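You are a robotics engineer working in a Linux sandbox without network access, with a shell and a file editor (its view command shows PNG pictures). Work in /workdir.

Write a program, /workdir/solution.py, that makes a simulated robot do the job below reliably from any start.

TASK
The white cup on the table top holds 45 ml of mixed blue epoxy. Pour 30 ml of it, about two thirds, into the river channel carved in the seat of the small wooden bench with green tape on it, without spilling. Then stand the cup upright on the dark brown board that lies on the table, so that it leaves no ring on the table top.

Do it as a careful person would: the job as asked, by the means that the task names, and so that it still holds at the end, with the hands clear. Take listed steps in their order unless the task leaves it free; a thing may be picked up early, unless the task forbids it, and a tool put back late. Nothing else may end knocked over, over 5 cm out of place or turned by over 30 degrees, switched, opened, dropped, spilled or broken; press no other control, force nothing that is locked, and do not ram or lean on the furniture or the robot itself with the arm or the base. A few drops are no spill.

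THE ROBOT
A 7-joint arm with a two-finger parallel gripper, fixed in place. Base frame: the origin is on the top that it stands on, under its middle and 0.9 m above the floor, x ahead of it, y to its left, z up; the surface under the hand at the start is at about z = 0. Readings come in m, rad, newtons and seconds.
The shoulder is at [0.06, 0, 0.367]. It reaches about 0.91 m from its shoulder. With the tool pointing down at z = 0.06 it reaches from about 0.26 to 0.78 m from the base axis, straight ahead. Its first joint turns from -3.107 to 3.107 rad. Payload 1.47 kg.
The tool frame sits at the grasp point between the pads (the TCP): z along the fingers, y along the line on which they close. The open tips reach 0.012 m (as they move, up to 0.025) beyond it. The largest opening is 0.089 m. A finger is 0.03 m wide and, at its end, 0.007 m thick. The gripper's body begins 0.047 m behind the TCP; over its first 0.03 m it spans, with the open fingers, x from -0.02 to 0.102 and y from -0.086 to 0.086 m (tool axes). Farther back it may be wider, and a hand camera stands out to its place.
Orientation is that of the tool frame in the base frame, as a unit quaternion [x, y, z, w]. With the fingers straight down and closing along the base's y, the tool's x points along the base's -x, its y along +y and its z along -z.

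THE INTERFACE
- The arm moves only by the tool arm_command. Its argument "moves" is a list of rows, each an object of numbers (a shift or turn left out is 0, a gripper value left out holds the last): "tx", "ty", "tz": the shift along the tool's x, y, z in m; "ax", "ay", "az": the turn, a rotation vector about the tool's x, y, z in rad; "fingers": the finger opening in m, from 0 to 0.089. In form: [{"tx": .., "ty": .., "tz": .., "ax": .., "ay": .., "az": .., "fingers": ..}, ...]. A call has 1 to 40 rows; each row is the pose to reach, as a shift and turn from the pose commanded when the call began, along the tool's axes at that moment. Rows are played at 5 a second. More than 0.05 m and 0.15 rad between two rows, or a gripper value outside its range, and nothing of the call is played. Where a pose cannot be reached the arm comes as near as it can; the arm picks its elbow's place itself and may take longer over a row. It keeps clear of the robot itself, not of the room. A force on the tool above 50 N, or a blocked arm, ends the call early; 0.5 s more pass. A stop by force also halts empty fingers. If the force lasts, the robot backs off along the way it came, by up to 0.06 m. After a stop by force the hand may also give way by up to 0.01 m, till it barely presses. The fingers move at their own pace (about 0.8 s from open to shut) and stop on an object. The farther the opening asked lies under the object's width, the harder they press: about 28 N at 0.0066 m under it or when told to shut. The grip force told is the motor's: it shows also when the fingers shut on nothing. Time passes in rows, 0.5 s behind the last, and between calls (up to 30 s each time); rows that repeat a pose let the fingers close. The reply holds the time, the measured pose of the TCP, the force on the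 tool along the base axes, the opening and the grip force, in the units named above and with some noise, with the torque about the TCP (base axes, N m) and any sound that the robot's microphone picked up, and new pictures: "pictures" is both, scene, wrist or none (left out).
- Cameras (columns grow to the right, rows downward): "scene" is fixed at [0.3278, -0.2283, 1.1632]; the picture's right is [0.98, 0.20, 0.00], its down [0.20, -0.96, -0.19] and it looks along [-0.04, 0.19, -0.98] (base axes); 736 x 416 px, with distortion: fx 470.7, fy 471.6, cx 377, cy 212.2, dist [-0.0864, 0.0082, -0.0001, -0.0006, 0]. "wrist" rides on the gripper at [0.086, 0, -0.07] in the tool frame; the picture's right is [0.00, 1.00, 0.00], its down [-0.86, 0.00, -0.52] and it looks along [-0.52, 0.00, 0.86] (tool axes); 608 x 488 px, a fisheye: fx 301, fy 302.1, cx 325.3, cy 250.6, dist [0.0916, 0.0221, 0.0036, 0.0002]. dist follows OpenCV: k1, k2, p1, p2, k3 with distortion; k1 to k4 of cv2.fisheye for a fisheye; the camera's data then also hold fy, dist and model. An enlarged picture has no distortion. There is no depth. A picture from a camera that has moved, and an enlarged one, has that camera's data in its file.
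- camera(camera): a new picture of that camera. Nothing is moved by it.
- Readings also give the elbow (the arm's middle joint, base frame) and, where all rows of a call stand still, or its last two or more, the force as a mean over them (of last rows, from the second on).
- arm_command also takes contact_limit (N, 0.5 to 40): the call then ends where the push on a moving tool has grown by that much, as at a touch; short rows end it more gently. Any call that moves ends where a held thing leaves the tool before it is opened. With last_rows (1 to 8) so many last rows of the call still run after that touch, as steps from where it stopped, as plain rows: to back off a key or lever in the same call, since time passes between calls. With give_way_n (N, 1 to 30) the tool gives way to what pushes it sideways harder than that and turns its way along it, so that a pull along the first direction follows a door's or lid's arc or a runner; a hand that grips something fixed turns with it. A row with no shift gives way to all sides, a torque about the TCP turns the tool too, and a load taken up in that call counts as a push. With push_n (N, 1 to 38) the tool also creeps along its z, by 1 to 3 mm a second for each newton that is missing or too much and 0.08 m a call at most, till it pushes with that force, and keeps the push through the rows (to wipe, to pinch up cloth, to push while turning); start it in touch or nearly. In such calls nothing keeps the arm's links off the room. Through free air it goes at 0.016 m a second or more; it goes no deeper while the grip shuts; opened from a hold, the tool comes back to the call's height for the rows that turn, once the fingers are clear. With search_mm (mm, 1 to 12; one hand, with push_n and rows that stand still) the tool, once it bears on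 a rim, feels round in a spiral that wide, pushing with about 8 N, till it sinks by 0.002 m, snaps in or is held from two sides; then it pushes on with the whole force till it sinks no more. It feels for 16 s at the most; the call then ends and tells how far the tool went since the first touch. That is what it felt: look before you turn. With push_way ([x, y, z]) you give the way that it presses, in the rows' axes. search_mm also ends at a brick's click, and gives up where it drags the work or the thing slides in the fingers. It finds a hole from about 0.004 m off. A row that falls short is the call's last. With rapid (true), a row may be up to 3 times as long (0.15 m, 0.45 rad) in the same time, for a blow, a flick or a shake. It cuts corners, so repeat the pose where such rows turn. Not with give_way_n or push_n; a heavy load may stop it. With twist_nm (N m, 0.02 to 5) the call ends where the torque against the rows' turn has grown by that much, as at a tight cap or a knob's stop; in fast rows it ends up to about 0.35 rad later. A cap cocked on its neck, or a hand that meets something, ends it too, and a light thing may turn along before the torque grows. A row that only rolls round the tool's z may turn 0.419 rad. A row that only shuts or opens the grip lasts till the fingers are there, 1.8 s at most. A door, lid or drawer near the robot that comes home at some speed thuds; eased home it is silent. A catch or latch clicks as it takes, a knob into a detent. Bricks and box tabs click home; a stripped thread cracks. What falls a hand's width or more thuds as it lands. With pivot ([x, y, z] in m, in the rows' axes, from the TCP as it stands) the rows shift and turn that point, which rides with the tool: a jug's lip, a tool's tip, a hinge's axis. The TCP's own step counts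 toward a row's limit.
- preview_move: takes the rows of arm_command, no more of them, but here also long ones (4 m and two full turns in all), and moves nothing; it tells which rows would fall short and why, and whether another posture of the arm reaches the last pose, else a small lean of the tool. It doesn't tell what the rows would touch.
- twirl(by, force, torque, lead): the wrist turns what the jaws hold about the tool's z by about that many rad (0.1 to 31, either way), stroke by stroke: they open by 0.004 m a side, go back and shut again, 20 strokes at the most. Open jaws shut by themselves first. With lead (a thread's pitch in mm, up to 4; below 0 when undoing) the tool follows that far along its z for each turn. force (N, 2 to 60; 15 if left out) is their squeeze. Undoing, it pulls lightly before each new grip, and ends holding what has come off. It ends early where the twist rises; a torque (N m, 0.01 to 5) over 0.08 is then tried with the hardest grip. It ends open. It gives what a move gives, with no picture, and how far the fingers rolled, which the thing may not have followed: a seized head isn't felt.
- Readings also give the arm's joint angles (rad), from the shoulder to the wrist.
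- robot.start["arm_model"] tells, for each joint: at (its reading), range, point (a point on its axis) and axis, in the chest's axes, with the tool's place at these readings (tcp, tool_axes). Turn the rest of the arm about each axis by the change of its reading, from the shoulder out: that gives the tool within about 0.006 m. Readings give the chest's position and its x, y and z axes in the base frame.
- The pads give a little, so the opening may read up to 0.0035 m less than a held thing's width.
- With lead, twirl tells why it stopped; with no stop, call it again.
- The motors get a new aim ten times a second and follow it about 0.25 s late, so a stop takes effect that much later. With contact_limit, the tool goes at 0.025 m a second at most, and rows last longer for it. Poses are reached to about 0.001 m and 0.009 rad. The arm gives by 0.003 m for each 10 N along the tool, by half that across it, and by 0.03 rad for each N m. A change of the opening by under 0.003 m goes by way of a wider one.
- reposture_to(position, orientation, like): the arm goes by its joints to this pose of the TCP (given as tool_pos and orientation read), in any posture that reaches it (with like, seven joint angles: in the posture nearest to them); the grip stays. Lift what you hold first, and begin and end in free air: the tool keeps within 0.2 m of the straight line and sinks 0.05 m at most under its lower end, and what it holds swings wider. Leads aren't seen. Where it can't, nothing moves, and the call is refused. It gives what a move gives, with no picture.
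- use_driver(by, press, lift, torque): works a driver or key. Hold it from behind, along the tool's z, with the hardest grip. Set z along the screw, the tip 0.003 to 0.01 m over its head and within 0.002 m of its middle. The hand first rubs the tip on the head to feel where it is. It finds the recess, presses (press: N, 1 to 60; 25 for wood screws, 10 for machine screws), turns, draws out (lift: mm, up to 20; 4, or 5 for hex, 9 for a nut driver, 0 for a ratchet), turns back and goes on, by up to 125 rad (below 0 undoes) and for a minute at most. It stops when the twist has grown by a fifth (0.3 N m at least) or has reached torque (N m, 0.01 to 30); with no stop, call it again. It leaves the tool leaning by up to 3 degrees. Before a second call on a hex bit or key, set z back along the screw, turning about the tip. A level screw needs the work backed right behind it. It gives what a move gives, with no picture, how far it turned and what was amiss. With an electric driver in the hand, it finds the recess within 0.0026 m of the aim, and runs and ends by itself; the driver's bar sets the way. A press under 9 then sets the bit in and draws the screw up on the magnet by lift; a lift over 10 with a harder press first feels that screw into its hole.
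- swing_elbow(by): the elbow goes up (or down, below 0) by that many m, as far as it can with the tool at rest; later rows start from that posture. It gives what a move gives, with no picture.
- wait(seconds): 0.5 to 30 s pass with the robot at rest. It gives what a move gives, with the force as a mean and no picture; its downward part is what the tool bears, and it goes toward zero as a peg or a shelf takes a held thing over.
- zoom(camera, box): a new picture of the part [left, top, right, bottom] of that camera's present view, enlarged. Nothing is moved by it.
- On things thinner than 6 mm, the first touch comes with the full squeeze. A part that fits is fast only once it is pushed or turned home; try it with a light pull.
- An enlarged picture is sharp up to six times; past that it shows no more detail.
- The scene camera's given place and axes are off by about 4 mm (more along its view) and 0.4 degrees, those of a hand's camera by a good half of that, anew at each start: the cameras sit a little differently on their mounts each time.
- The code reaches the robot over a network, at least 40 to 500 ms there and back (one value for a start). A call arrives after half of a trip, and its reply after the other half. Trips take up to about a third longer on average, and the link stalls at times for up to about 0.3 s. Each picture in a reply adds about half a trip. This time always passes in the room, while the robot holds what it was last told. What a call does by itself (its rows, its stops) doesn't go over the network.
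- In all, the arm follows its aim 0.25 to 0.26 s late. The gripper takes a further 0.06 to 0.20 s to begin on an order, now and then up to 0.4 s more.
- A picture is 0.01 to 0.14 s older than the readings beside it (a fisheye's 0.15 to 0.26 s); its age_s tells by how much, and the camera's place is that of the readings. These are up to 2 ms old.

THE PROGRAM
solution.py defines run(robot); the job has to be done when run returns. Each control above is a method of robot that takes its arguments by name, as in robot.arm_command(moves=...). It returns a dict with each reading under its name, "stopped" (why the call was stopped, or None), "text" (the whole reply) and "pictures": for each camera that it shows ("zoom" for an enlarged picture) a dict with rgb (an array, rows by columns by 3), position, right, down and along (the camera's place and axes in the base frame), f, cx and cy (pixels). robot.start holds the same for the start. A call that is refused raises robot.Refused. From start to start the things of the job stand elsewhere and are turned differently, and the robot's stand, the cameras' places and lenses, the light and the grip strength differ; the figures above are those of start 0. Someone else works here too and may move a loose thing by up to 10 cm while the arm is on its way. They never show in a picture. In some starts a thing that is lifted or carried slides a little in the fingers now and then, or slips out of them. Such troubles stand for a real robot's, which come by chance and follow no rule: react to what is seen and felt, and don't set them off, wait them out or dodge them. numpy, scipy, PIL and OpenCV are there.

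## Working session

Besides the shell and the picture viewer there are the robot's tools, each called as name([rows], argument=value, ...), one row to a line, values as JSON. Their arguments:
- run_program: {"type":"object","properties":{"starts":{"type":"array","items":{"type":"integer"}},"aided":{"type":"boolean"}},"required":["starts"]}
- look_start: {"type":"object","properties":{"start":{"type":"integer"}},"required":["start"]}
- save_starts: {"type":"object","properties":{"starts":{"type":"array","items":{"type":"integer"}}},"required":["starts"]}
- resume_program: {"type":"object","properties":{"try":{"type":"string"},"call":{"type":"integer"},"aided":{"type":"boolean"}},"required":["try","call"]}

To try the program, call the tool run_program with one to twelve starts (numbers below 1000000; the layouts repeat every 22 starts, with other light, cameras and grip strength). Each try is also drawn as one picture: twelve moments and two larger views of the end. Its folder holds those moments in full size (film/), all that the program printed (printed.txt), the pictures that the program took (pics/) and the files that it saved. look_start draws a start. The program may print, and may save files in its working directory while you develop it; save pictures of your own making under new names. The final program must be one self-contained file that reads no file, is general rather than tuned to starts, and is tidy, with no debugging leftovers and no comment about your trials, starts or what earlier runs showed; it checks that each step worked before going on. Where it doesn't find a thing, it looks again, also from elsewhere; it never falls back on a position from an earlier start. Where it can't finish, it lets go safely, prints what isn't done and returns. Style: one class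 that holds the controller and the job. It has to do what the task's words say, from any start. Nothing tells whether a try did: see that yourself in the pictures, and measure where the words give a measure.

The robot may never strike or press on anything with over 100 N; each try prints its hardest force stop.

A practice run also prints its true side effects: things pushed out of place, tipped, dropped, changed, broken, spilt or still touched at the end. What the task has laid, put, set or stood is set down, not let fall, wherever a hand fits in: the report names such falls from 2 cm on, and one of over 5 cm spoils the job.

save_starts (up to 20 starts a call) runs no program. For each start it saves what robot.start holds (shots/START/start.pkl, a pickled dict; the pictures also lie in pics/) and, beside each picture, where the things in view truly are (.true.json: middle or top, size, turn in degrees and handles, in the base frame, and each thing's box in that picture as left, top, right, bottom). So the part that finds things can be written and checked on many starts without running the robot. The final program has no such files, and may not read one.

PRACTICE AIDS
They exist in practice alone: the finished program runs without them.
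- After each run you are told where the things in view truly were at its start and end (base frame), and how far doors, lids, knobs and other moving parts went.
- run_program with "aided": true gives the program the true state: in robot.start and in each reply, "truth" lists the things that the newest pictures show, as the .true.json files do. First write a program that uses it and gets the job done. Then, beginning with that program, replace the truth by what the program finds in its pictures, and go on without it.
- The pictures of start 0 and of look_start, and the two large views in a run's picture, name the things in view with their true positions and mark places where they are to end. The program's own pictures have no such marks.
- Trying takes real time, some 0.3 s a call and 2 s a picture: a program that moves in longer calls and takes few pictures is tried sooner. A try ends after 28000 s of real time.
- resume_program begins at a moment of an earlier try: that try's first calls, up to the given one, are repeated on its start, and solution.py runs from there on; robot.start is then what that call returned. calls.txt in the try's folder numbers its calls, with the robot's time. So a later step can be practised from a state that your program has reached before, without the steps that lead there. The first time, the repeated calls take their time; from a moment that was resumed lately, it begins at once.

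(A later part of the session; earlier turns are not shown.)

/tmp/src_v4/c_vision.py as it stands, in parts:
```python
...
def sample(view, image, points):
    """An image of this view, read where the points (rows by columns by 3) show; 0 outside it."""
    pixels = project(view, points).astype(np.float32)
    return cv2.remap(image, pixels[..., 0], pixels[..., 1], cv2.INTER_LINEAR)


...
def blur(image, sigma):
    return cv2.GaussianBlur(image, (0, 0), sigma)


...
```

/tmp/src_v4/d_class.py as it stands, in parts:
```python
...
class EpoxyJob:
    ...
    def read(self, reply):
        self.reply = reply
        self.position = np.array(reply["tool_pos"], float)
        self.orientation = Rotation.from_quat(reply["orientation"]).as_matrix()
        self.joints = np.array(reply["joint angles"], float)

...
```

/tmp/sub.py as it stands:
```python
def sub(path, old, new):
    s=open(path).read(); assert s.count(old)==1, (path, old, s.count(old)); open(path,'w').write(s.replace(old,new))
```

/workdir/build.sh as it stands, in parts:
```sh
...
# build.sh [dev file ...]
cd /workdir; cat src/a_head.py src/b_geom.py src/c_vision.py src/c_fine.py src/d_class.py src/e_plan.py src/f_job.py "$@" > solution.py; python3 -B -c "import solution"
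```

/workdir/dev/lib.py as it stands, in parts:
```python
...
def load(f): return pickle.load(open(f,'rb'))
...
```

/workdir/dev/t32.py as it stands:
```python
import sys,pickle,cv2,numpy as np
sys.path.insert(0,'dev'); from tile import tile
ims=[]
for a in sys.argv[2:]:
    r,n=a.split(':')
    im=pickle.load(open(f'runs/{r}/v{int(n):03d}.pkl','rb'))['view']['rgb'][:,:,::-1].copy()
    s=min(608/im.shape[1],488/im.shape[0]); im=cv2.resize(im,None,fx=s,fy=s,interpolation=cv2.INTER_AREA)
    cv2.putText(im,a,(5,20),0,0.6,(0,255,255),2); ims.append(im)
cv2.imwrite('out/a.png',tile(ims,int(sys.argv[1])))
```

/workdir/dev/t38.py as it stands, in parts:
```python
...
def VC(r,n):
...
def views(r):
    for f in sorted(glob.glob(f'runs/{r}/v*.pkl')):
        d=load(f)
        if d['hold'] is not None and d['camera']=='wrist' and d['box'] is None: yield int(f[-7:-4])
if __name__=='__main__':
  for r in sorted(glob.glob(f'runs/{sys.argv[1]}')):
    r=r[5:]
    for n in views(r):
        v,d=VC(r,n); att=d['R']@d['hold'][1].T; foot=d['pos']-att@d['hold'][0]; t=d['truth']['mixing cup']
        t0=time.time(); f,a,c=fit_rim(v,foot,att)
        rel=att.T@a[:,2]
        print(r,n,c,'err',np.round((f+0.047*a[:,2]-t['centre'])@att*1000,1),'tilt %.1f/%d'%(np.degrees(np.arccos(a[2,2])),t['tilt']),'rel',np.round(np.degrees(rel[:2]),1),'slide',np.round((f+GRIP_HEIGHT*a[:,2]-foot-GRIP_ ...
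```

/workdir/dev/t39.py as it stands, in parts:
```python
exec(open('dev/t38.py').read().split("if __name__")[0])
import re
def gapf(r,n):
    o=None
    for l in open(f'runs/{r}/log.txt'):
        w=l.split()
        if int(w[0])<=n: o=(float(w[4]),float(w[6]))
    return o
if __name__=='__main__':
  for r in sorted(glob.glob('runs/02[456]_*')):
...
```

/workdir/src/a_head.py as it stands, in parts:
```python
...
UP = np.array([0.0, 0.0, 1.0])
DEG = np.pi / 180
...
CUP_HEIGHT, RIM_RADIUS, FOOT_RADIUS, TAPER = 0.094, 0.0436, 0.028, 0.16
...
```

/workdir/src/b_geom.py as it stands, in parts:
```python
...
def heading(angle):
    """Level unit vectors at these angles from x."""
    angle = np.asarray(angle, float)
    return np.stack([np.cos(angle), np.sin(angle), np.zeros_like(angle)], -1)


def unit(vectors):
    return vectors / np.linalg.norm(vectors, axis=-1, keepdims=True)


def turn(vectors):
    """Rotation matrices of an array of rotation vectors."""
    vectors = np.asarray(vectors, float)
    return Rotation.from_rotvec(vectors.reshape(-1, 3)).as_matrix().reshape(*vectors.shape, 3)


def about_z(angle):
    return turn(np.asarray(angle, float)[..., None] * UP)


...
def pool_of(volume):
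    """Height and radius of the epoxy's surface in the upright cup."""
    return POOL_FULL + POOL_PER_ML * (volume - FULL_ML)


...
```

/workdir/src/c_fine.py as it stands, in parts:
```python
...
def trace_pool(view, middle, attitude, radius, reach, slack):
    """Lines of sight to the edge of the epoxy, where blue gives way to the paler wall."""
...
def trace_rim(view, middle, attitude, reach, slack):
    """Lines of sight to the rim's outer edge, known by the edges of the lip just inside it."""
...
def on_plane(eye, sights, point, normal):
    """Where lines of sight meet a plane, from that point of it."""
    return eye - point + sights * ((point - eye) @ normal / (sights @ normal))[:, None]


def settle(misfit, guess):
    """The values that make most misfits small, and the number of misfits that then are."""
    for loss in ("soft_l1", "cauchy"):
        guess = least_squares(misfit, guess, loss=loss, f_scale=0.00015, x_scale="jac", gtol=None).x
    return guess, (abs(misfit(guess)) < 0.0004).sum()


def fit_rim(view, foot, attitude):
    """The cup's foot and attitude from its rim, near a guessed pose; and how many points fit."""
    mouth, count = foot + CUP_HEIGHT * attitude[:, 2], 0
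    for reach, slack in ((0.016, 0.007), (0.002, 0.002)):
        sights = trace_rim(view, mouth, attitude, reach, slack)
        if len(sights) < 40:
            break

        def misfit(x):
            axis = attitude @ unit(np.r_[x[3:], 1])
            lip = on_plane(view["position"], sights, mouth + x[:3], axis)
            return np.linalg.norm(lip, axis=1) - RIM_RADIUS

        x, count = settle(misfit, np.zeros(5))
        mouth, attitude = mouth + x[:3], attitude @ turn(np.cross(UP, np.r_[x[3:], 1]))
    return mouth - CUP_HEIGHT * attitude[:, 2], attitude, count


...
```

```bash
cd /workdir; python3 - <<'EOF'
exec(open('/tmp/sub.py').read())
sub('src/c_fine.py','''def fit_rim(view, foot, attitude):
    """The cup's foot and attitude from its rim, near a guessed pose; and how many points fit."""
    mouth, count = foot + CUP_HEIGHT * attitude[:, 2], 0
    for reach, slack in ((0.016, 0.007), (0.002, 0.002)):
        sights = trace_rim(view, mouth, attitude, reach, slack)
        if len(sights) < 40:
            break

        def misfit(x):
            axis = attitude @ unit(np.r_[x[3:], 1])
            lip = on_plane(view["position"], sights, mouth + x[:3], axis)
            return np.linalg.norm(lip, axis=1) - RIM_RADIUS

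        x, count = settle(misfit, np.zeros(5))
        mouth, attitude = mouth + x[:3], attitude @ turn(np.cross(UP, np.r_[x[3:], 1]))
    return mouth - CUP_HEIGHT * attitude[:, 2], attitude, count
''','''def fit_rim(view, foot, attitude, oval):
    """The cup's foot and attitude from its rim, near a guessed pose; and how many points fit.

    The fingers narrow the cup along its y by the share `oval`.
    """
    def misfit(x):
        turned = attitude @ turn(np.r_[x[3:], 0])
        lip = on_plane(view["position"], sights, mouth + x[:3], turned[:, 2]) @ turned
        return np.hypot(lip[:, 0], lip[:, 1] / (1 - oval)) - RIM_RADIUS

    mouth, count = foot + CUP_HEIGHT * attitude[:, 2], 0
    for reach, slack in ((0.016, 0.007), (0.002, 0.003)):
        sights = trace_rim(view, mouth, attitude, reach, slack)
        if len(sights) < 40:
            return foot, attitude, 0
        x, count = settle(misfit, np.zeros(5))
        mouth, attitude = mouth + x[:3], attitude @ turn(np.r_[x[3:], 0])
    return mouth - CUP_HEIGHT * attitude[:, 2], attitude, count


def fit_pool(view, foot, attitude, oval, volume):
    """The content of the nearly upright cup, from the epoxy's seeming size; and how many points fit."""
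    def misfit(x):
        level, radius = pool_of(x[2])
        edge = on_plane(view["position"], sights, foot + attitude @ np.r_[x[:2], level], UP) @ attitude
        return np.hypot(edge[:, 0], edge[:, 1] / (1 - oval)) - radius - TAPER * edge[:, 2]

    level, radius = pool_of(volume)
    facing = about_z(np.arctan2(-attitude[0, 1], attitude[1, 1]))
    sights = trace_pool(view, foot + level * attitude[:, 2], facing, radius, 0.008, 0.006)
    at_rim = on_plane(view["position"], sights, foot + CUP_HEIGHT * attitude[:, 2], attitude[:, 2])
    sights = sights[np.linalg.norm(at_rim, axis=1) < RIM_RADIUS - 0.0045]
    if len(sights) < 20:
        return volume, 0
    x, count = settle(misfit, np.r_[0, 0, volume])
    return x[2], count
''')
EOF
cat > dev/t40.py <<'EOF'
exec(open('dev/t39.py').read().split("if __name__")[0].replace("exec(open('dev/t38.py').read().split(\"","")) if 0 else None
exec(open('dev/t38.py').read().split("if __name__")[0])
def gapf(r,n):
    o=None
    for l in open(f'runs/{r}/log.txt'):
        w=l.split()
        if int(w[0])<=n: o=(float(w[4]),float(w[6]))
    return o
if __name__=='__main__':
  for r in sorted(glob.glob(f'runs/{sys.argv[1]}')):
    r=r[5:]; hold=None; print(r); E=[]
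    for n in views(r):
        v,d=VC(r,n); hold=hold if hold is not None and r[:3] in ('024','025') else d['hold']
        att=d['R']@hold[1].T; foot=d['pos']-att@hold[0]; t=d['truth']['mixing cup']
        g=gapf(r,n); oval=np.interp(g[1],(0.4,1.5,9),(0,0.021,0.06))
        f,a,c=fit_rim(v,foot,att,oval)
        if c>50: hold=(d['pos']-f)@a,a.T@d['R']
        o=''
        if os.path.exists(f'runs/{r}/v{n+1:03d}.pkl') and load(f'runs/{r}/v{n+1:03d}.pkl')['box'] is not None and a[2,2]>0.9:
            cv,_=VC(r,n+1); o='vol %.1f %d'%fit_pool(cv,f,a,oval,d['volume'])+' (%.1f)'%d['volume']
        e=(f+0.047*a[:,2]-t['centre'])@att*1000; te=np.degrees(np.arccos(a[2,2]))-t['tilt']
        print('  ',n,'f',g[1],'n',c,'err',np.round(e,1),'tilt %.1f/%d'%(te+t['tilt'],t['tilt']),'pitch %.0f'%np.degrees(np.arcsin(-hold[1][2,2])),o)
EOF
python3 dev/t40.py '025_start1*'
```

```text
025_start10
   12 f 0.1 n 97 err [ 0.  -0.1 -0.3] tilt 0.4/0 pitch 16 vol 47.3 89 (45.0)
   15 f 2.7 n 106 err [-0.7 -0.1 -0.1] tilt 0.5/0 pitch 16 vol 47.4 92 (45.0)
   19 f 2.3 n 106 err [-0.3  0.1  0.2] tilt 0.7/1 pitch 16 vol 47.4 89 (45.0)
   22 f 2.5 n 113 err [0.8 0.9 0. ] tilt 0.9/1 pitch 16 vol 47.5 93 (45.0)
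   25 f 1.7 n 108 err [-0.   0.5  0.1] tilt 42.7/43 pitch 15 
   28 f 1.8 n 117 err [-0.  -0.3 -0.2] tilt 3.4/3 pitch 15 vol 50.3 80 (45.0)
   31 f 1.3 n 102 err [ 1.  -0.2 -1.2] tilt 3.7/4 pitch 13 vol 49.1 70 (45.0)
   34 f 1.5 n 90 err [ 0.1  0.3 -1.1] tilt 8.2/9 pitch 8 vol 52.5 50 (45.0)
   38 f 1.1 n 106 err [ 0.7 -0.5 -1.5] tilt 9.8/10 pitch 6 vol 51.2 39 (45.0)
   41 f 1.8 n 102 err [-0.7  0.4 -0.4] tilt 47.0/47 pitch 6 
   44 f 2.0 n 105 err [-0.4  0.4 -0.6] tilt 10.0/10 pitch 6 vol 53.6 42 (45.0)
   47 f 1.5 n 85 err [ 0.5  0.3 -0.1] tilt 9.9/10 pitch 6 vol 52.9 39 (45.0)
   50 f 1.8 n 93 err [-0.   0.8 -0.4] tilt 12.2/12 pitch 4 vol 52.6 23 (45.0)
   53 f 1.7 n 87 err [-0.3  0.8  0. ] tilt 47.5/48 pitch 3 
   56 f 1.6 n 101 err [-0.3  0.1 -0.5] tilt 12.1/12 pitch 4 vol 51.9 23 (45.0)
   59 f 1.5 n 73 err [ 0.2  0.6 -0.4] tilt 11.4/11 pitch 4 vol 53.0 22 (45.0)
025_start12
   12 f 0.0 n 103 err [-0.   0.4 -0.1] tilt 0.3/0 pitch 16 vol 47.2 92 (45.0)
   15 f 1.8 n 111 err [-0.5  0.2 -0.2] tilt 0.6/0 pitch 16 vol 47.2 89 (45.0)
   19 f 1.7 n 101 err [ 0.1  0.8 -0.4] tilt 0.4/0 pitch 16 vol 47.4 95 (45.0)
   22 f 1.6 n 109 err [-0.5 -0.3 -0.5] tilt 0.4/0 pitch 16 vol 47.4 86 (45.0)
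   25 f 1.9 n 105 err [-0.8 -0.3 -0.5] tilt 45.4/45 pitch 16 
   28 f 1.6 n 108 err [-0.6 -0.1 -1.1] tilt 0.7/0 pitch 16 vol 47.3 89 (45.0)
   31 f 1.7 n 101 err [-0.7  0.1 -0.5] tilt 3.5/4 pitch 12 vol 47.8 78 (45.0)
   34 f 1.7 n 113 err [-0.1  0.  -0.1] tilt 3.4/4 pitch 13 vol 48.2 78 (45.0)
   38 f 1.9 n 93 err [-0.5  0.8 -0.5] tilt 6.9/7 pitch 9 vol 48.9 60 (45.0)
   41 f 1.6 n 100 err [-0.5  0.1 -0.7] tilt 46.6/46 pitch 5 
   44 f 0.8 n 85 err [ 0.3  0.6 -1.5] tilt 10.1/10 pitch 6 vol 50.3 45 (45.0)
   47 f 1.5 n 107 err [-1.1  0.6 -0.8] tilt 10.7/10 pitch 5 vol 52.4 54 (45.0)
   50 f 0.9 n 89 err [ 0.5  0.5 -2.4] tilt 9.9/10 pitch 6 vol 51.2 37 (45.0)
   53 f 1.7 n 99 err [-0.1  0.3 -0.3] tilt 47.6/47 pitch 6 
   56 f 1.7 n 90 err [-0.5  0.4 -1.1] tilt 10.5/10 pitch 5 vol 53.7 39 (45.0)
   59 f 1.4 n 103 err [-0.8  0.3 -0.2] tilt 11.3/11 pitch 5 vol 52.3 38 (45.0)
025_start14
   12 f 0.0 n 109 err [-0.3 -0.1 -0.2] tilt 0.9/0 pitch 16 vol 47.5 94 (45.0)
   15 f 3.1 n 112 err [-0.6 -0.4 -0. ] tilt 0.8/0 pitch 16 vol 47.3 93 (45.0)
   19 f 2.5 n 104 err [ 0.4  0.1 -0.6] tilt 0.2/0 pitch 16 vol 46.9 93 (45.0)
   22 f 2.3 n 116 err [-0.2 -0.6 -0.7] tilt 1.7/1 pitch 14 vol 47.6 80 (45.0)
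   26 f 1.7 n 88 err [ 0.7 -0.4 -0.8] tilt 42.1/42 pitch 13 
   29 f 1.4 n 102 err [ 0.2 -0.2 -0.6] tilt 4.7/4 pitch 13 vol 49.7 68 (45.0)
   32 f 1.8 n 109 err [ 0.2 -0.8 -0.7] tilt 4.3/4 pitch 13 vol 50.3 70 (45.0)
   35 f 1.7 n 112 err [ 0.1  0.1 -0.7] tilt 4.6/5 pitch 13 vol 50.3 69 (45.0)
   39 f 1.2 n 103 err [ 0.9 -0.1 -0.4] tilt 4.7/5 pitch 13 vol 49.4 69 (45.0)
   42 f 1.5 n 87 err [ 0.9 -0.2 -1.3] tilt 42.0/42 pitch 13 
   45 f 1.7 n 99 err [ 0.   0.2 -0.3] tilt 5.2/5 pitch 13 vol 47.2 45 (45.0)
   48 f 2.2 n 107 err [ 0.1 -0.4  0.1] tilt 4.8/5 pitch 12 vol 50.5 73 (45.0)
   51 f 1.4 n 103 err [ 0.4  0.4 -0.5] tilt 5.0/5 pitch 13 vol 46.3 49 (45.0)
   54 f 1.3 n 80 err [ 0.6 -0.2 -0.1] tilt 42.6/43 pitch 13 
   57 f 1.9 n 99 err [-0.5 -0.4  0. ] tilt 5.3/5 pitch 12 vol 50.4 66 (45.0)
   60 f 1.6 n 112 err [-0.5 -0.1 -0.5] tilt 4.5/5 pitch 12 vol 50.1 71 (45.0)
```

```bash
cd /workdir; sed -i 's/oval=np.interp(g\[1\],(0.4,1.5,9),(0,0.021,0.06))/oval=np.interp(g[1],(2.5,9),(0.025,0.06))*(g[1]>0.4)/' dev/t40.py; python3 dev/t40.py '023_*'; python3 dev/t40.py '022_start[125]'; grep -h WEIGH runs/02[23]*/printed.txt; grep -l WEIGH runs/02[23]*/printed.txt
```

```text
023_start12
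   10 f 0.1 n 105 err [0.  0.1 0.1] tilt 0.2/0 pitch 16 vol 47.1 90 (45.0)
   14 f 6.1 n 108 err [ 0.3 -0.2 -0.4] tilt 0.9/0 pitch 17 vol 46.8 79 (45.0)
   18 f 6.1 n 103 err [ 0.   0.5 -0.3] tilt 0.9/0 pitch 17 vol 47.0 82 (45.0)
   21 f 6.1 n 101 err [ 0.1  0.5 -1.2] tilt 1.0/0 pitch 17 
   24 f 6.2 n 105 err [-0.7  0.3 -0.2] tilt 0.8/1 pitch 16 
   26 f 5.7 n 101 err [-0.6  0.3 -0.3] tilt 0.9/1 pitch 16 vol 46.5 73 (45.0)
   30 f 6.3 n 101 err [-0.5 -0.3 -0.6] tilt 3.0/3 pitch 16 vol 46.7 75 (45.0)
   34 f 6.0 n 101 err [-0.1 -0.2 -0.9] tilt 1.1/1 pitch 16 vol 46.4 73 (45.0)
   37 f 6.1 n 107 err [ 0.1 -0.  -0.3] tilt 45.0/45 pitch 16 
   40 f 6.5 n 98 err [-0.  -0.2 -0.2] tilt 1.0/1 pitch 16 vol 46.9 74 (45.0)
   44 f 6.4 n 97 err [-0.7  0.5 -0.6] tilt 2.7/3 pitch 16 vol 46.8 76 (45.0)
   48 f 6.2 n 101 err [-0.4  0.6 -0.8] tilt 1.2/1 pitch 16 vol 46.4 73 (45.0)
   51 f 6.3 n 107 err [-0.6  0.4 -0.6] tilt 45.1/45 pitch 16 
   54 f 5.7 n 103 err [-0.3 -0.  -1. ] tilt 1.3/1 pitch 16 vol 46.2 74 (44.9)
   57 f 5.7 n 103 err [-0.4 -0.  -1. ] tilt 1.2/1 pitch 16 
   60 f 5.5 n 107 err [-0.3 -0.1 -1.1] tilt 1.2/0 pitch 16 
   62 f 6.0 n 98 err [-0.4 -0.2 -1. ] tilt 1.1/0 pitch 16 vol 46.6 73 (44.9)
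   65 f 5.5 n 98 err [-1.  -1.6 -1.1] tilt 45.1/45 pitch 15 
   68 f 5.5 n 102 err [-0.8  0.4 -0.8] tilt 0.9/0 pitch 15 vol 46.5 70 (45.6)
   71 f 4.1 n 100 err [-0.2  0.1 -1.5] tilt 43.5/43 pitch 12 
   74 f 3.7 n 95 err [ 0.1 -0.4 -1.7] tilt 2.9/3 pitch 12 vol 45.9 54 (44.4)
   78 f 4.2 n 104 err [-0.3 -0.2 -0.4] tilt 3.1/3 pitch 12 vol 47.7 54 (44.4)
   83 f 4.2 n 73 err [ 4.3 -1.3 92. ] tilt 176.8/3 pitch -12 
   86 f 3.5 n 82 err [ 5.1  0.1 92.8] tilt 177.5/4 pitch -12 
   88 f 2.9 n 106 err [ 0.5 -0.4 -1.5] tilt 3.3/4 pitch 11 vol 45.6 59 (44.4)
   90 f 2.9 n 101 err [ 0.5 -0.3 -1.5] tilt 3.4/4 pitch 11 
   93 f 3.9 n 105 err [-0.2 -0.3 -1.4] tilt 3.2/4 pitch 11 vol 45.9 57 (44.4)
   95 f 3.9 n 91 err [ 3.6 -0.6 89.3] tilt 178.5/4 pitch -13 
   146 f 0.1 n 112 err [-0.5  0.2 -0.7] tilt 0.5/0 pitch 17 vol 47.8 94 (44.4)
   150 f 7.6 n 115 err [-0.  -0.2 -0.6] tilt 0.8/0 pitch 16 vol 46.3 82 (44.4)
   154 f 6.2 n 112 err [ 1.8 -0.1 -1.7] tilt 1.6/0 pitch 18 vol 45.0 84 (44.4)
   157 f 6.2 n 114 err [ 1.9 -0.1 -1.6] tilt 1.7/0 pitch 18 
   160 f 6.4 n 103 err [ 1.3  0.6 -1.4] tilt 2.2/1 pitch 17 
   162 f 6.5 n 106 err [ 1.2  0.6 -1.6] tilt 2.2/1 pitch 17 vol 45.5 73 (44.4)
   165 f 5.9 n 106 err [ 1.3 -0.3 -2.5] tilt 44.6/45 pitch 17 
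   169 f 6.4 n 102 err [ 0.5  0.1 -1.5] tilt 2.1/1 pitch 17 
   172 f 6.7 n 110 err [ 0.5  0.4 -1.4] tilt 1.9/0 pitch 17 
   174 f 7.3 n 117 err [ 0.7 -0.3 -1.9] tilt 1.7/0 pitch 17 vol 45.9 82 (44.1)
   176 f 7.3 n 116 err [ 0.8 -0.3 -1.9] tilt 1.8/0 pitch 17 
   179 f 6.6 n 116 err [ 1.  -0.  -1.3] tilt 2.1/0 pitch 18 vol 45.6 84 (44.1)
   181 f 6.6 n 116 err [ 1.  -0.  -1.2] tilt 2.0/0 pitch 17 
   232 f 0.1 n 114 err [ 0.6  0.  -1. ] tilt 1.4/0 pitch 18 vol 47.1 97 (44.1)
   236 f 5.8 n 116 err [ 1.6 -0.5 -1.4] tilt 1.6/0 pitch 17 vol 45.5 78 (44.1)
   240 f 6.0 n 112 err [ 0.7 -0.4 -1.5] tilt 1.3/0 pitch 17 vol 45.0 78 (44.1)
   243 f 6.0 n 109 err [ 0.8 -0.4 -0.6] tilt 1.4/0 pitch 17 
   246 f 4.8 n 104 err [ 0.2  0.6 -1.3] tilt 0.5/1 pitch 17 
   248 f 5.0 n 101 err [ 0.8  0.4 -1.5] tilt 0.7/1 pitch 17 vol 45.9 75 (44.1)
   252 f 4.8 n 107 err [ 1.   0.4 -2.2] tilt 1.1/0 pitch 17 vol 45.5 73 (44.1)
   255 f 5.7 n 109 err [ 3.4 -0.2 -3.7] tilt 3.2/1 pitch 19 vol 42.8 68 (44.1)
   258 f 5.7 n 99 err [ 3.4 -0.2 -3.9] tilt 3.7/1 pitch 19 
   261 f 6.5 n 105 err [ 3.8  0.3 -3.8] tilt 3.5/0 pitch 19 
   263 f 6.1 n 100 err [ 3.8  0.2 -3.6] tilt 3.2/0 pitch 19 vol 41.9 67 (44.1)
   266 f 5.7 n 100 err [ 3.5 -0.3 -4.2] tilt 44.2/45 pitch 18 
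   269 f 5.9 n 101 err [ 3.6  0.3 -3. ] tilt 3.6/1 pitch 18 vol 41.7 66 (44.0)
   272 f 5.9 n 97 err [ 3.6  0.3 -3. ] tilt 3.6/1 pitch 18 
   275 f 6.2 n 96 err [ 3.4  1.2 -3.1] tilt 3.5/0 pitch 19 
   277 f 5.8 n 99 err [ 3.3  0.8 -3.3] tilt 3.6/0 pitch 19 vol 42.0 68 (44.0)
   281 f 6.3 n 103 err [ 3.3 -0.2 -3.1] tilt 5.8/3 pitch 18 vol 41.2 59 (44.0)
   286 f 6.0 n 104 err [ 3.2  0.4 -3.3] tilt 6.1/3 pitch 18 
   289 f 5.2 n 108 err [ 3.1 -0.8 -2.9] tilt 3.9/1 pitch 17 
   291 f 4.4 n 114 err [ 3.6  0.3 -3. ] tilt 1.9/1 pitch 15 vol 35.5 56 (44.0)
   293 f 4.4 n 110 err [ 3.7  0.4 -4.1] tilt 1.9/1 pitch 15 
   295 f 4.5 n 106 err [ 3.8 -0.5 -3.1] tilt 2.2/1 pitch 14 vol 39.1 41 (44.0)
   297 f 4.5 n 111 err [ 3.9 -0.5 -3.2] tilt 2.4/1 pitch 15 
023_start14
   10 f 0.0 n 109 err [-0.   0.3 -0.1] tilt 0.8/0 pitch 16 vol 47.5 87 (45.0)
   14 f 7.7 n 106 err [ 0.6  0.1 -1. ] tilt 1.0/0 pitch 17 vol 46.3 83 (45.0)
   18 f 6.4 n 113 err [ 0.3  0.2 -1.7] tilt 1.9/1 pitch 18 vol 46.4 86 (45.0)
   21 f 6.4 n 117 err [ 0.5  0.2 -0.7] tilt 1.9/1 pitch 17 
   24 f 6.7 n 116 err [ 0.8  0.5 -1.1] tilt 1.6/0 pitch 17 
   26 f 6.3 n 114 err [ 1.   0.3 -1.4] tilt 1.8/0 pitch 18 vol 45.8 81 (45.0)
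   29 f 6.1 n 78 err [ 1.1  0.6 -0.8] tilt 42.9/43 pitch 18 
   32 f 6.2 n 96 err [ 0.9 -0.2 -1.7] tilt 62.4/63 pitch 19 
   36 f 6.0 n 97 err [ 1.   0.4 -1.7] tilt 74.2/75 pitch 19 
   41 f 8.5 n 64 err [-12.7   0.7   6.6] tilt 5.6/11 pitch 21 vol 30.8 23 (19.8)
   45 f 8.4 n 67 err [-11.    0.2   5. ] tilt 8.4/12 pitch 24 vol 9.8 49 (19.8)
   50 f 8.2 n 65 err [-11.3   0.4   5.5] tilt 7.3/11 pitch 23 
   53 f 7.6 n 59 err [ 2.4 -5.9 -1.8] tilt 5.7/11 pitch 11 
   55 f 7.6 n 58 err [-2.  -2.1 -2.7] tilt 3.5/11 pitch 13 vol 24.5 52 (19.8)
   57 f 7.6 n 66 err [-2.2 -1.2 -2.7] tilt 2.8/11 pitch 13 
   60 f 8.3 n 59 err [-2.7 -2.  -1.6] tilt 5.0/12 pitch 12 vol 24.5 49 (19.8)
   62 f 8.3 n 57 err [-6.7  0.6 -0.7] tilt 4.2/12 pitch 19 
   87 f 7.8 n 63 err [-1.4 -5.6  0.4] tilt 8.9/11 pitch 7 vol 21.2 36 (19.8)
   91 f 6.6 n 63 err [-0.8 -5.6 -0. ] tilt 8.6/11 pitch 8 vol 19.8 36 (19.8)
   96 f 6.5 n 58 err [ 1.1 -6.1 -0.7] tilt 6.9/11 pitch 9 
   99 f 4.8 n 68 err [ 4.  -1.9 -5.4] tilt 6.6/10 pitch 10 
   101 f 3.9 n 70 err [ 5.  -1.9 -6.7] tilt 5.9/10 pitch 10 vol 24.8 47 (19.8)
   103 f 3.9 n 64 err [ 4.7 -1.9 -6.4] tilt 6.1/10 pitch 10 
   106 f 4.3 n 65 err [ 5.5 -1.8 -6.7] tilt 5.5/9 pitch 10 vol 25.1 39 (19.8)
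   108 f 4.3 n 63 err [ 5.9 -1.6 -6.9] tilt 5.3/9 pitch 11 
023_start5
   10 f 0.1 n 93 err [ 0.3  0.3 -0.3] tilt 0.3/0 pitch 16 vol 47.2 89 (45.0)
   14 f 6.0 n 111 err [ 1.5  0.1 -1.1] tilt 1.2/0 pitch 17 vol 45.8 77 (45.0)
   18 f 6.5 n 113 err [ 1.2  0.4 -0.8] tilt 0.7/0 pitch 16 vol 45.7 76 (45.0)
   21 f 6.5 n 116 err [ 1.2  0.4 -0.8] tilt 0.7/0 pitch 16 
   24 f 6.4 n 111 err [ 1.3  1.1 -1. ] tilt 1.3/0 pitch 17 
   26 f 6.3 n 114 err [ 1.1  1.1 -1.4] tilt 1.3/0 pitch 17 vol 45.9 73 (45.0)
   29 f 6.0 n 83 err [ 1.8  0.5 -1.9] tilt 44.2/45 pitch 17 
   32 f 6.2 n 93 err [ 1.   0.1 -1.3] tilt 63.3/63 pitch 17 
   36 f 6.7 n 92 err [ 1.1 -0.  -0.8] tilt 76.7/77 pitch 17 
   41 f 6.3 n 112 err [ 1.   0.5 -1.6] tilt 1.6/0 pitch 17 vol 19.9 73 (19.8)
   44 f 6.3 n 88 err [ 1.6  1.5 -1.1] tilt 43.9/45 pitch 17 
   47 f 6.5 n 98 err [ 0.7  0.2 -0.7] tilt 72.4/73 pitch 17 
   50 f 6.5 n 96 err [ 1.2  0.3 -1.4] tilt 76.4/77 pitch 17 
   57 f 6.1 n 110 err [ 1.1  0.7 -1.5] tilt 2.1/1 pitch 17 vol 14.3 73 (15.0)
   60 f 6.1 n 112 err [ 1.2  0.7 -1.5] tilt 2.1/1 pitch 17 
   63 f 5.9 n 106 err [ 1.3  0.9 -1.2] tilt 1.6/0 pitch 17 
   65 f 5.9 n 112 err [ 1.5  0.1 -2.3] tilt 1.5/0 pitch 17 vol 14.2 76 (14.6)
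   67 f 5.9 n 115 err [ 1.5  0.1 -2.4] tilt 1.5/0 pitch 17 
   70 f 5.7 n 112 err [ 1.3  0.6 -1.4] tilt 1.7/0 pitch 17 vol 14.3 77 (14.6)
   72 f 5.7 n 114 err [ 1.3  0.7 -1.4] tilt 1.7/0 pitch 17 
022_start1
   10 f 0.1 n 114 err [ 1.8 -0.9 -0.2] tilt 4.4/0 pitch 49 vol 45.1 119 (45.0)
   14 f 7.9 n 116 err [ 2.1 -3.  -0.2] tilt 7.6/0 pitch 48 vol 43.8 100 (45.0)
   18 f 5.9 n 117 err [ 0.4  5.1 -0.6] tilt 10.9/0 pitch 45 vol 49.2 64 (45.0)
   21 f 5.9 n 118 err [1.  4.3 0.5] tilt 10.8/0 pitch 45 
   24 f 6.3 n 103 err [ 1.6 -5.9 -0.2] tilt 12.0/0 pitch 47 
   26 f 6.3 n 101 err [ 0.3  4.8 -0.4] tilt 10.7/0 pitch 45 vol 42.2 66 (45.0)
   29 f 6.6 n 117 err [ 1.9 -4.7 -0.3] tilt 54.4/45 pitch 47 
   32 f 7.3 n 113 err [ 2.6 -4.5 -0.7] tilt 72.7/64 pitch 48 
   35 f 6.2 n 89 err [ 1.7  4.2 -0.6] tilt 66.8/76 pitch 46 
   40 f 6.3 n 93 err [ 1.8  4.5 -0.4] tilt 65.9/76 pitch 47 
   42 f 6.7 n 87 err [ 1.9 -5.  -0.3] tilt 86.8/78 pitch 47 
   51 f 7.0 n 112 err [ 1.8 -4.7 -0.7] tilt 10.9/1 pitch 47 vol 14.8 60 (15.0)
   54 f 7.0 n 109 err [ 1.9 -4.7 -0.7] tilt 10.9/1 pitch 47 
   57 f 6.3 n 114 err [ 1.5 -5.4  0.3] tilt 11.7/1 pitch 47 
   59 f 6.1 n 113 err [ 1.3 -4.4 -0.2] tilt 10.0/1 pitch 45 vol 20.8 59 (16.2)
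   61 f 6.1 n 118 err [1.8 5.  0.1] tilt 11.2/1 pitch 46 
   63 f 6.3 n 120 err [ 2.2  4.  -0.3] tilt 10.5/1 pitch 46 vol 20.1 61 (16.2)
   65 f 6.3 n 119 err [ 2.2  4.  -0.4] tilt 10.6/1 pitch 47 
022_start2
   10 f 0.1 n 113 err [ 0.7  0.4 -0.3] tilt 0.9/0 pitch 46 vol 47.5 112 (45.0)
   14 f 9.1 n 110 err [ 1.2 -2.9  0.4] tilt 6.4/0 pitch 47 vol 44.4 108 (45.0)
   18 f 7.9 n 109 err [-0.  -4.2  1. ] tilt 9.8/0 pitch 46 vol 41.1 72 (45.0)
   21 f 7.9 n 112 err [ 0.1 -4.1  0.8] tilt 9.6/0 pitch 46 
   24 f 7.6 n 105 err [ 0.5 -4.3  0.7] tilt 10.1/0 pitch 46 
   26 f 7.6 n 103 err [ 0.6 -4.  -0.1] tilt 9.9/0 pitch 46 vol 41.8 56 (45.0)
   29 f 8.0 n 96 err [ 0.8 -3.5 -0.3] tilt 53.6/45 pitch 46 
   32 f 7.9 n 98 err [ 0.8 -4.1  0.3] tilt 72.5/64 pitch 46 
   35 f 7.6 n 92 err [ 1.8 -3.4  0.2] tilt 84.8/77 pitch 47 
   40 f 7.7 n 93 err [ 1.3 -4.4  0.3] tilt 85.1/77 pitch 46 
   42 f 8.4 n 90 err [ 0.7 -3.9  0.4] tilt 86.1/79 pitch 46 
   51 f 7.7 n 106 err [ 0.9 -4.4  0.8] tilt 9.8/0 pitch 46 vol 17.6 61 (15.0)
   54 f 7.7 n 108 err [ 0.9 -4.3  0.7] tilt 9.6/0 pitch 46 
   57 f 7.2 n 104 err [ 0.1 -4.6  0.7] tilt 10.6/0 pitch 46 
   59 f 8.0 n 109 err [ 0.9 -3.6  0.8] tilt 9.4/0 pitch 46 vol 18.8 64 (15.3)
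   61 f 8.0 n 108 err [ 0.9 -3.6  0.8] tilt 9.4/0 pitch 46 
   63 f 8.3 n 108 err [ 0.5 -3.5  0.1] tilt 8.9/0 pitch 46 vol 19.5 60 (15.3)
   65 f 8.3 n 107 err [ 0.5 -3.5  1.2] tilt 9.0/0 pitch 46 
022_start5
   10 f 0.1 n 105 err [ 2.2  0.5 -0.3] tilt 4.1/0 pitch 49 vol 46.9 106 (45.0)
   14 f 6.5 n 117 err [ 2.  -2.4 -0.1] tilt 7.3/0 pitch 50 vol 44.3 95 (45.0)
   18 f 6.5 n 118 err [ 2.6 -2.4 -0.8] tilt 8.5/0 pitch 49 vol 44.4 101 (45.0)
   21 f 6.5 n 118 err [ 2.7 -2.2  0.1] tilt 8.0/0 pitch 49 
   24 f 6.0 n 115 err [ 1.9 -3.  -0.1] tilt 9.4/0 pitch 49 
   26 f 6.0 n 114 err [ 1.5 -3.1 -0.2] tilt 9.1/0 pitch 49 vol 43.6 88 (45.0)
   29 f 5.9 n 108 err [ 1.9 -3.2 -0.6] tilt 51.1/45 pitch 49 
   32 f 6.5 n 106 err [ 2.5 -2.9 -0.6] tilt 68.6/64 pitch 49 
   35 f 6.1 n 98 err [ 3.2 -1.4 -0.7] tilt 79.6/77 pitch 49 
   40 f 6.6 n 98 err [ 3.1 -1.5 -0.6] tilt 79.6/77 pitch 49 
   42 f 6.4 n 101 err [ 2.5 -2.1 -0.2] tilt 81.8/78 pitch 49 
   51 f 6.6 n 110 err [ 2.4 -2.  -0.9] tilt 8.3/1 pitch 49 vol 12.6 113 (15.0)
   54 f 6.6 n 112 err [ 2.4 -2.1 -0.8] tilt 8.6/1 pitch 49 
   57 f 6.3 n 117 err [ 2.6 -2.7  0. ] tilt 8.1/0 pitch 49 
   59 f 6.6 n 112 err [ 2.8 -2.6 -0.5] tilt 7.7/0 pitch 49 vol 13.4 111 (14.8)
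   61 f 6.6 n 111 err [ 2.8 -2.7 -0.4] tilt 7.8/0 pitch 49 
   63 f 5.8 n 115 err [ 2.1 -3.2 -0. ] tilt 8.6/0 pitch 49 vol 13.4 114 (14.8)
   65 f 5.8 n 117 err [ 2.1 -3.  -0.1] tilt 8.3/0 pitch 49 
WEIGH 0.239 N (zero -0.004) = 16.6 ml; gauge 16.2 full 47.592817642984116
WEIGH 0.239 N (zero 0.004) = 16.6 ml; gauge 15.3 full 46.895237868906285
WEIGH 0.218 N (zero -0.006) = 14.7 ml; gauge 13.7 full 45.69470754917334
WEIGH 0.223 N (zero 0.007) = 15.1 ml; gauge 11.8 full 46.81813483028135
WEIGH 0.246 N (zero 0.000) = 17.2 ml; gauge 14.8 full 46.988130007268644
WEIGH 0.568 N (zero 0.002) = 46.0 ml; gauge 44.4 full 47.26692784475816
WEIGH 0.574 N (zero 0.011) = 46.6 ml; gauge 44.1 full 47.26692784475816
WEIGH 0.564 N (zero 0.012) = 45.6 ml; gauge 44.0 full 47.26692784475816
WEIGH 0.350 N (zero -0.000) = 26.5 ml; gauge 19.8 full 47.686964229738855
WEIGH 0.222 N (zero -0.003) = 15.1 ml; gauge 14.6 full 47.20211153405622
runs/022_start1/printed.txt
runs/022_start2/printed.txt
runs/022_start3/printed.txt
runs/022_start4/printed.txt
runs/022_start5/printed.txt
runs/023_start12/printed.txt
runs/023_start14/printed.txt
runs/023_start5/printed.txt
```

```bash
cd /workdir; python3 dev/t32.py 3 023_start14:32 023_start14:36 023_start14:41 023_start5:50 023_start12:263 022_start1:42
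```

```text
(no output)
```

View /workdir/out/a.png

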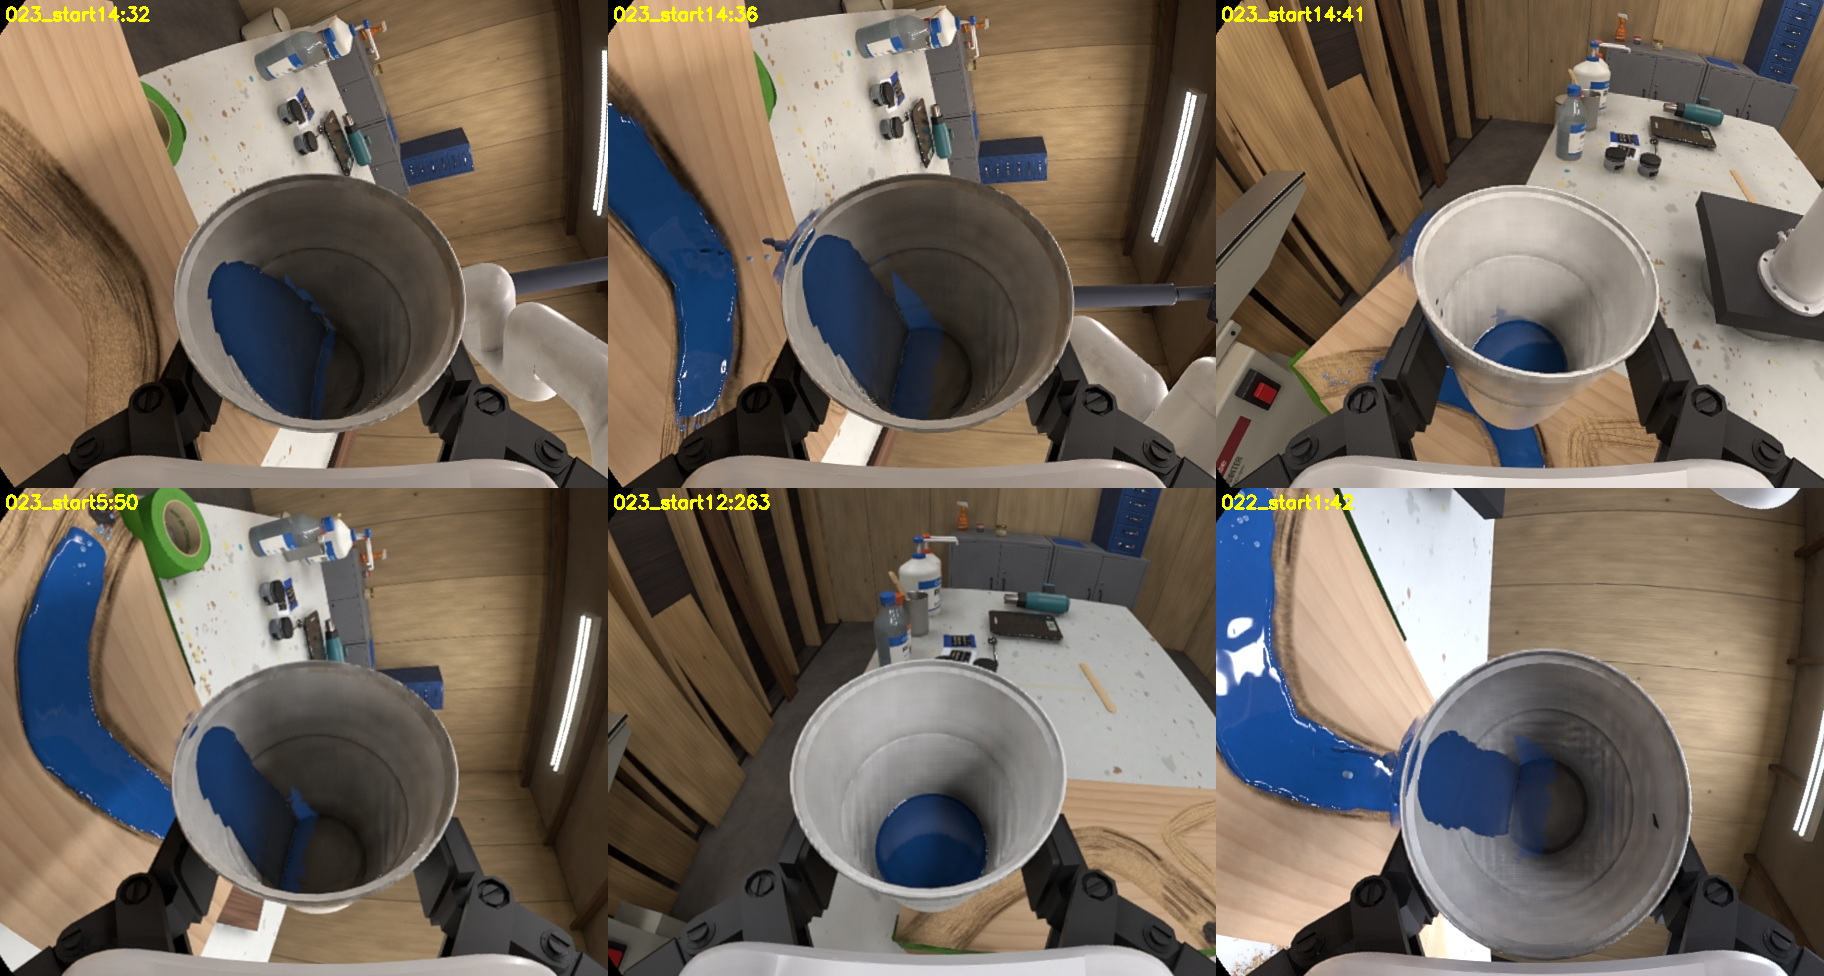

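```bash
cd /workdir; cat > dev/t41.py <<'EOF'
exec(open('dev/t40.py').read().split("if __name__==")[0].split('\n',1)[1]+"\n") if 0 else None
exec(open('dev/t38.py').read().split("if __name__")[0])
ims=[]; S=[]
def ridge_resp(view,across):
    light=blur(view['log'],0.6).mean(-1)
    p=ndimage.gaussian_filter1d(sample(view,light,across),1,0,mode='wrap')
    c=abs(ndimage.gaussian_filter1d(p,3,1,order=2))
    return c/(c+0.0005),p
for r,n in (('025_start0',12),('025_start10',12),('025_start12',12),('025_start14',12),('025_start6',12),('026_start0',12),('022_start1',10),('022_start2',10),('022_start5',10)):
    v,d=VC(r,n); att=d['R']@d['hold'][1].T; foot=d['pos']-att@d['hold'][0]
    f,a,c=fit_rim(v,foot,att,0); m=f+CUP_HEIGHT*a[:,2]; a=about_z(np.arctan2(-att[0,1],att[1,1]))
    ang=np.arange(360)*DEG; off=np.arange(-50,50)*0.0001
    P=m-0.036*UP+(heading(ang)@a.T)[:,None]*(0.0365+off)[None,:,None]
    resp,p=ridge_resp(v,P); p=p-ndimage.uniform_filter1d(p,41,1)
    ims.append(cv2.resize((128+p.T[::-1]*1500).clip(0,255).astype(np.uint8),None,fx=4,fy=1.2))
    s=unit(P[np.arange(360),resp.argmax(1)]-v['position']); ok=resp.max(1)>0.5
    S.append((v['position']-m,s[ok]))
cv2.imwrite('out/a.png',np.vstack(ims))
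def mis(x,S=S): return np.concatenate([np.linalg.norm(on_plane(e,s,-x[0]*UP,UP),axis=1)-x[1] for e,s in S])
x,c=settle(mis,np.array([0.036,0.0365])); print(x,c,len(mis(x)))
for q in S: print(np.round(q[0]*1000),settle(lambda x:mis(x,[q]),x),len(q[1]))
EOF
python3 dev/t41.py
```

```text
[0.0333 0.0358] 1188 3240
[-44.  30.  67.] (array([0.0327, 0.0356]), np.int64(249)) 360
[-3. 52. 65.] (array([0.0333, 0.0357]), np.int64(244)) 360
[50. 13. 64.] (array([0.0285, 0.0344]), np.int64(89)) 360
[ 6. 51. 66.] (array([0.0334, 0.0355]), np.int64(185)) 360
[ 33. -48.  71.] (array([0.0333, 0.0358]), np.int64(180)) 360
[  3. -16.  79.] (array([0.0399, 0.0385]), np.int64(184)) 360
[ 2.  2. 79.] (array([-0.0405,  0.0123]), np.int64(121)) 360
[ 4. -6. 80.] (array([0.0327, 0.036 ]), np.int64(145)) 360
[-0. -3. 77.] (array([-0.0331,  0.0143]), np.int64(119)) 360
```

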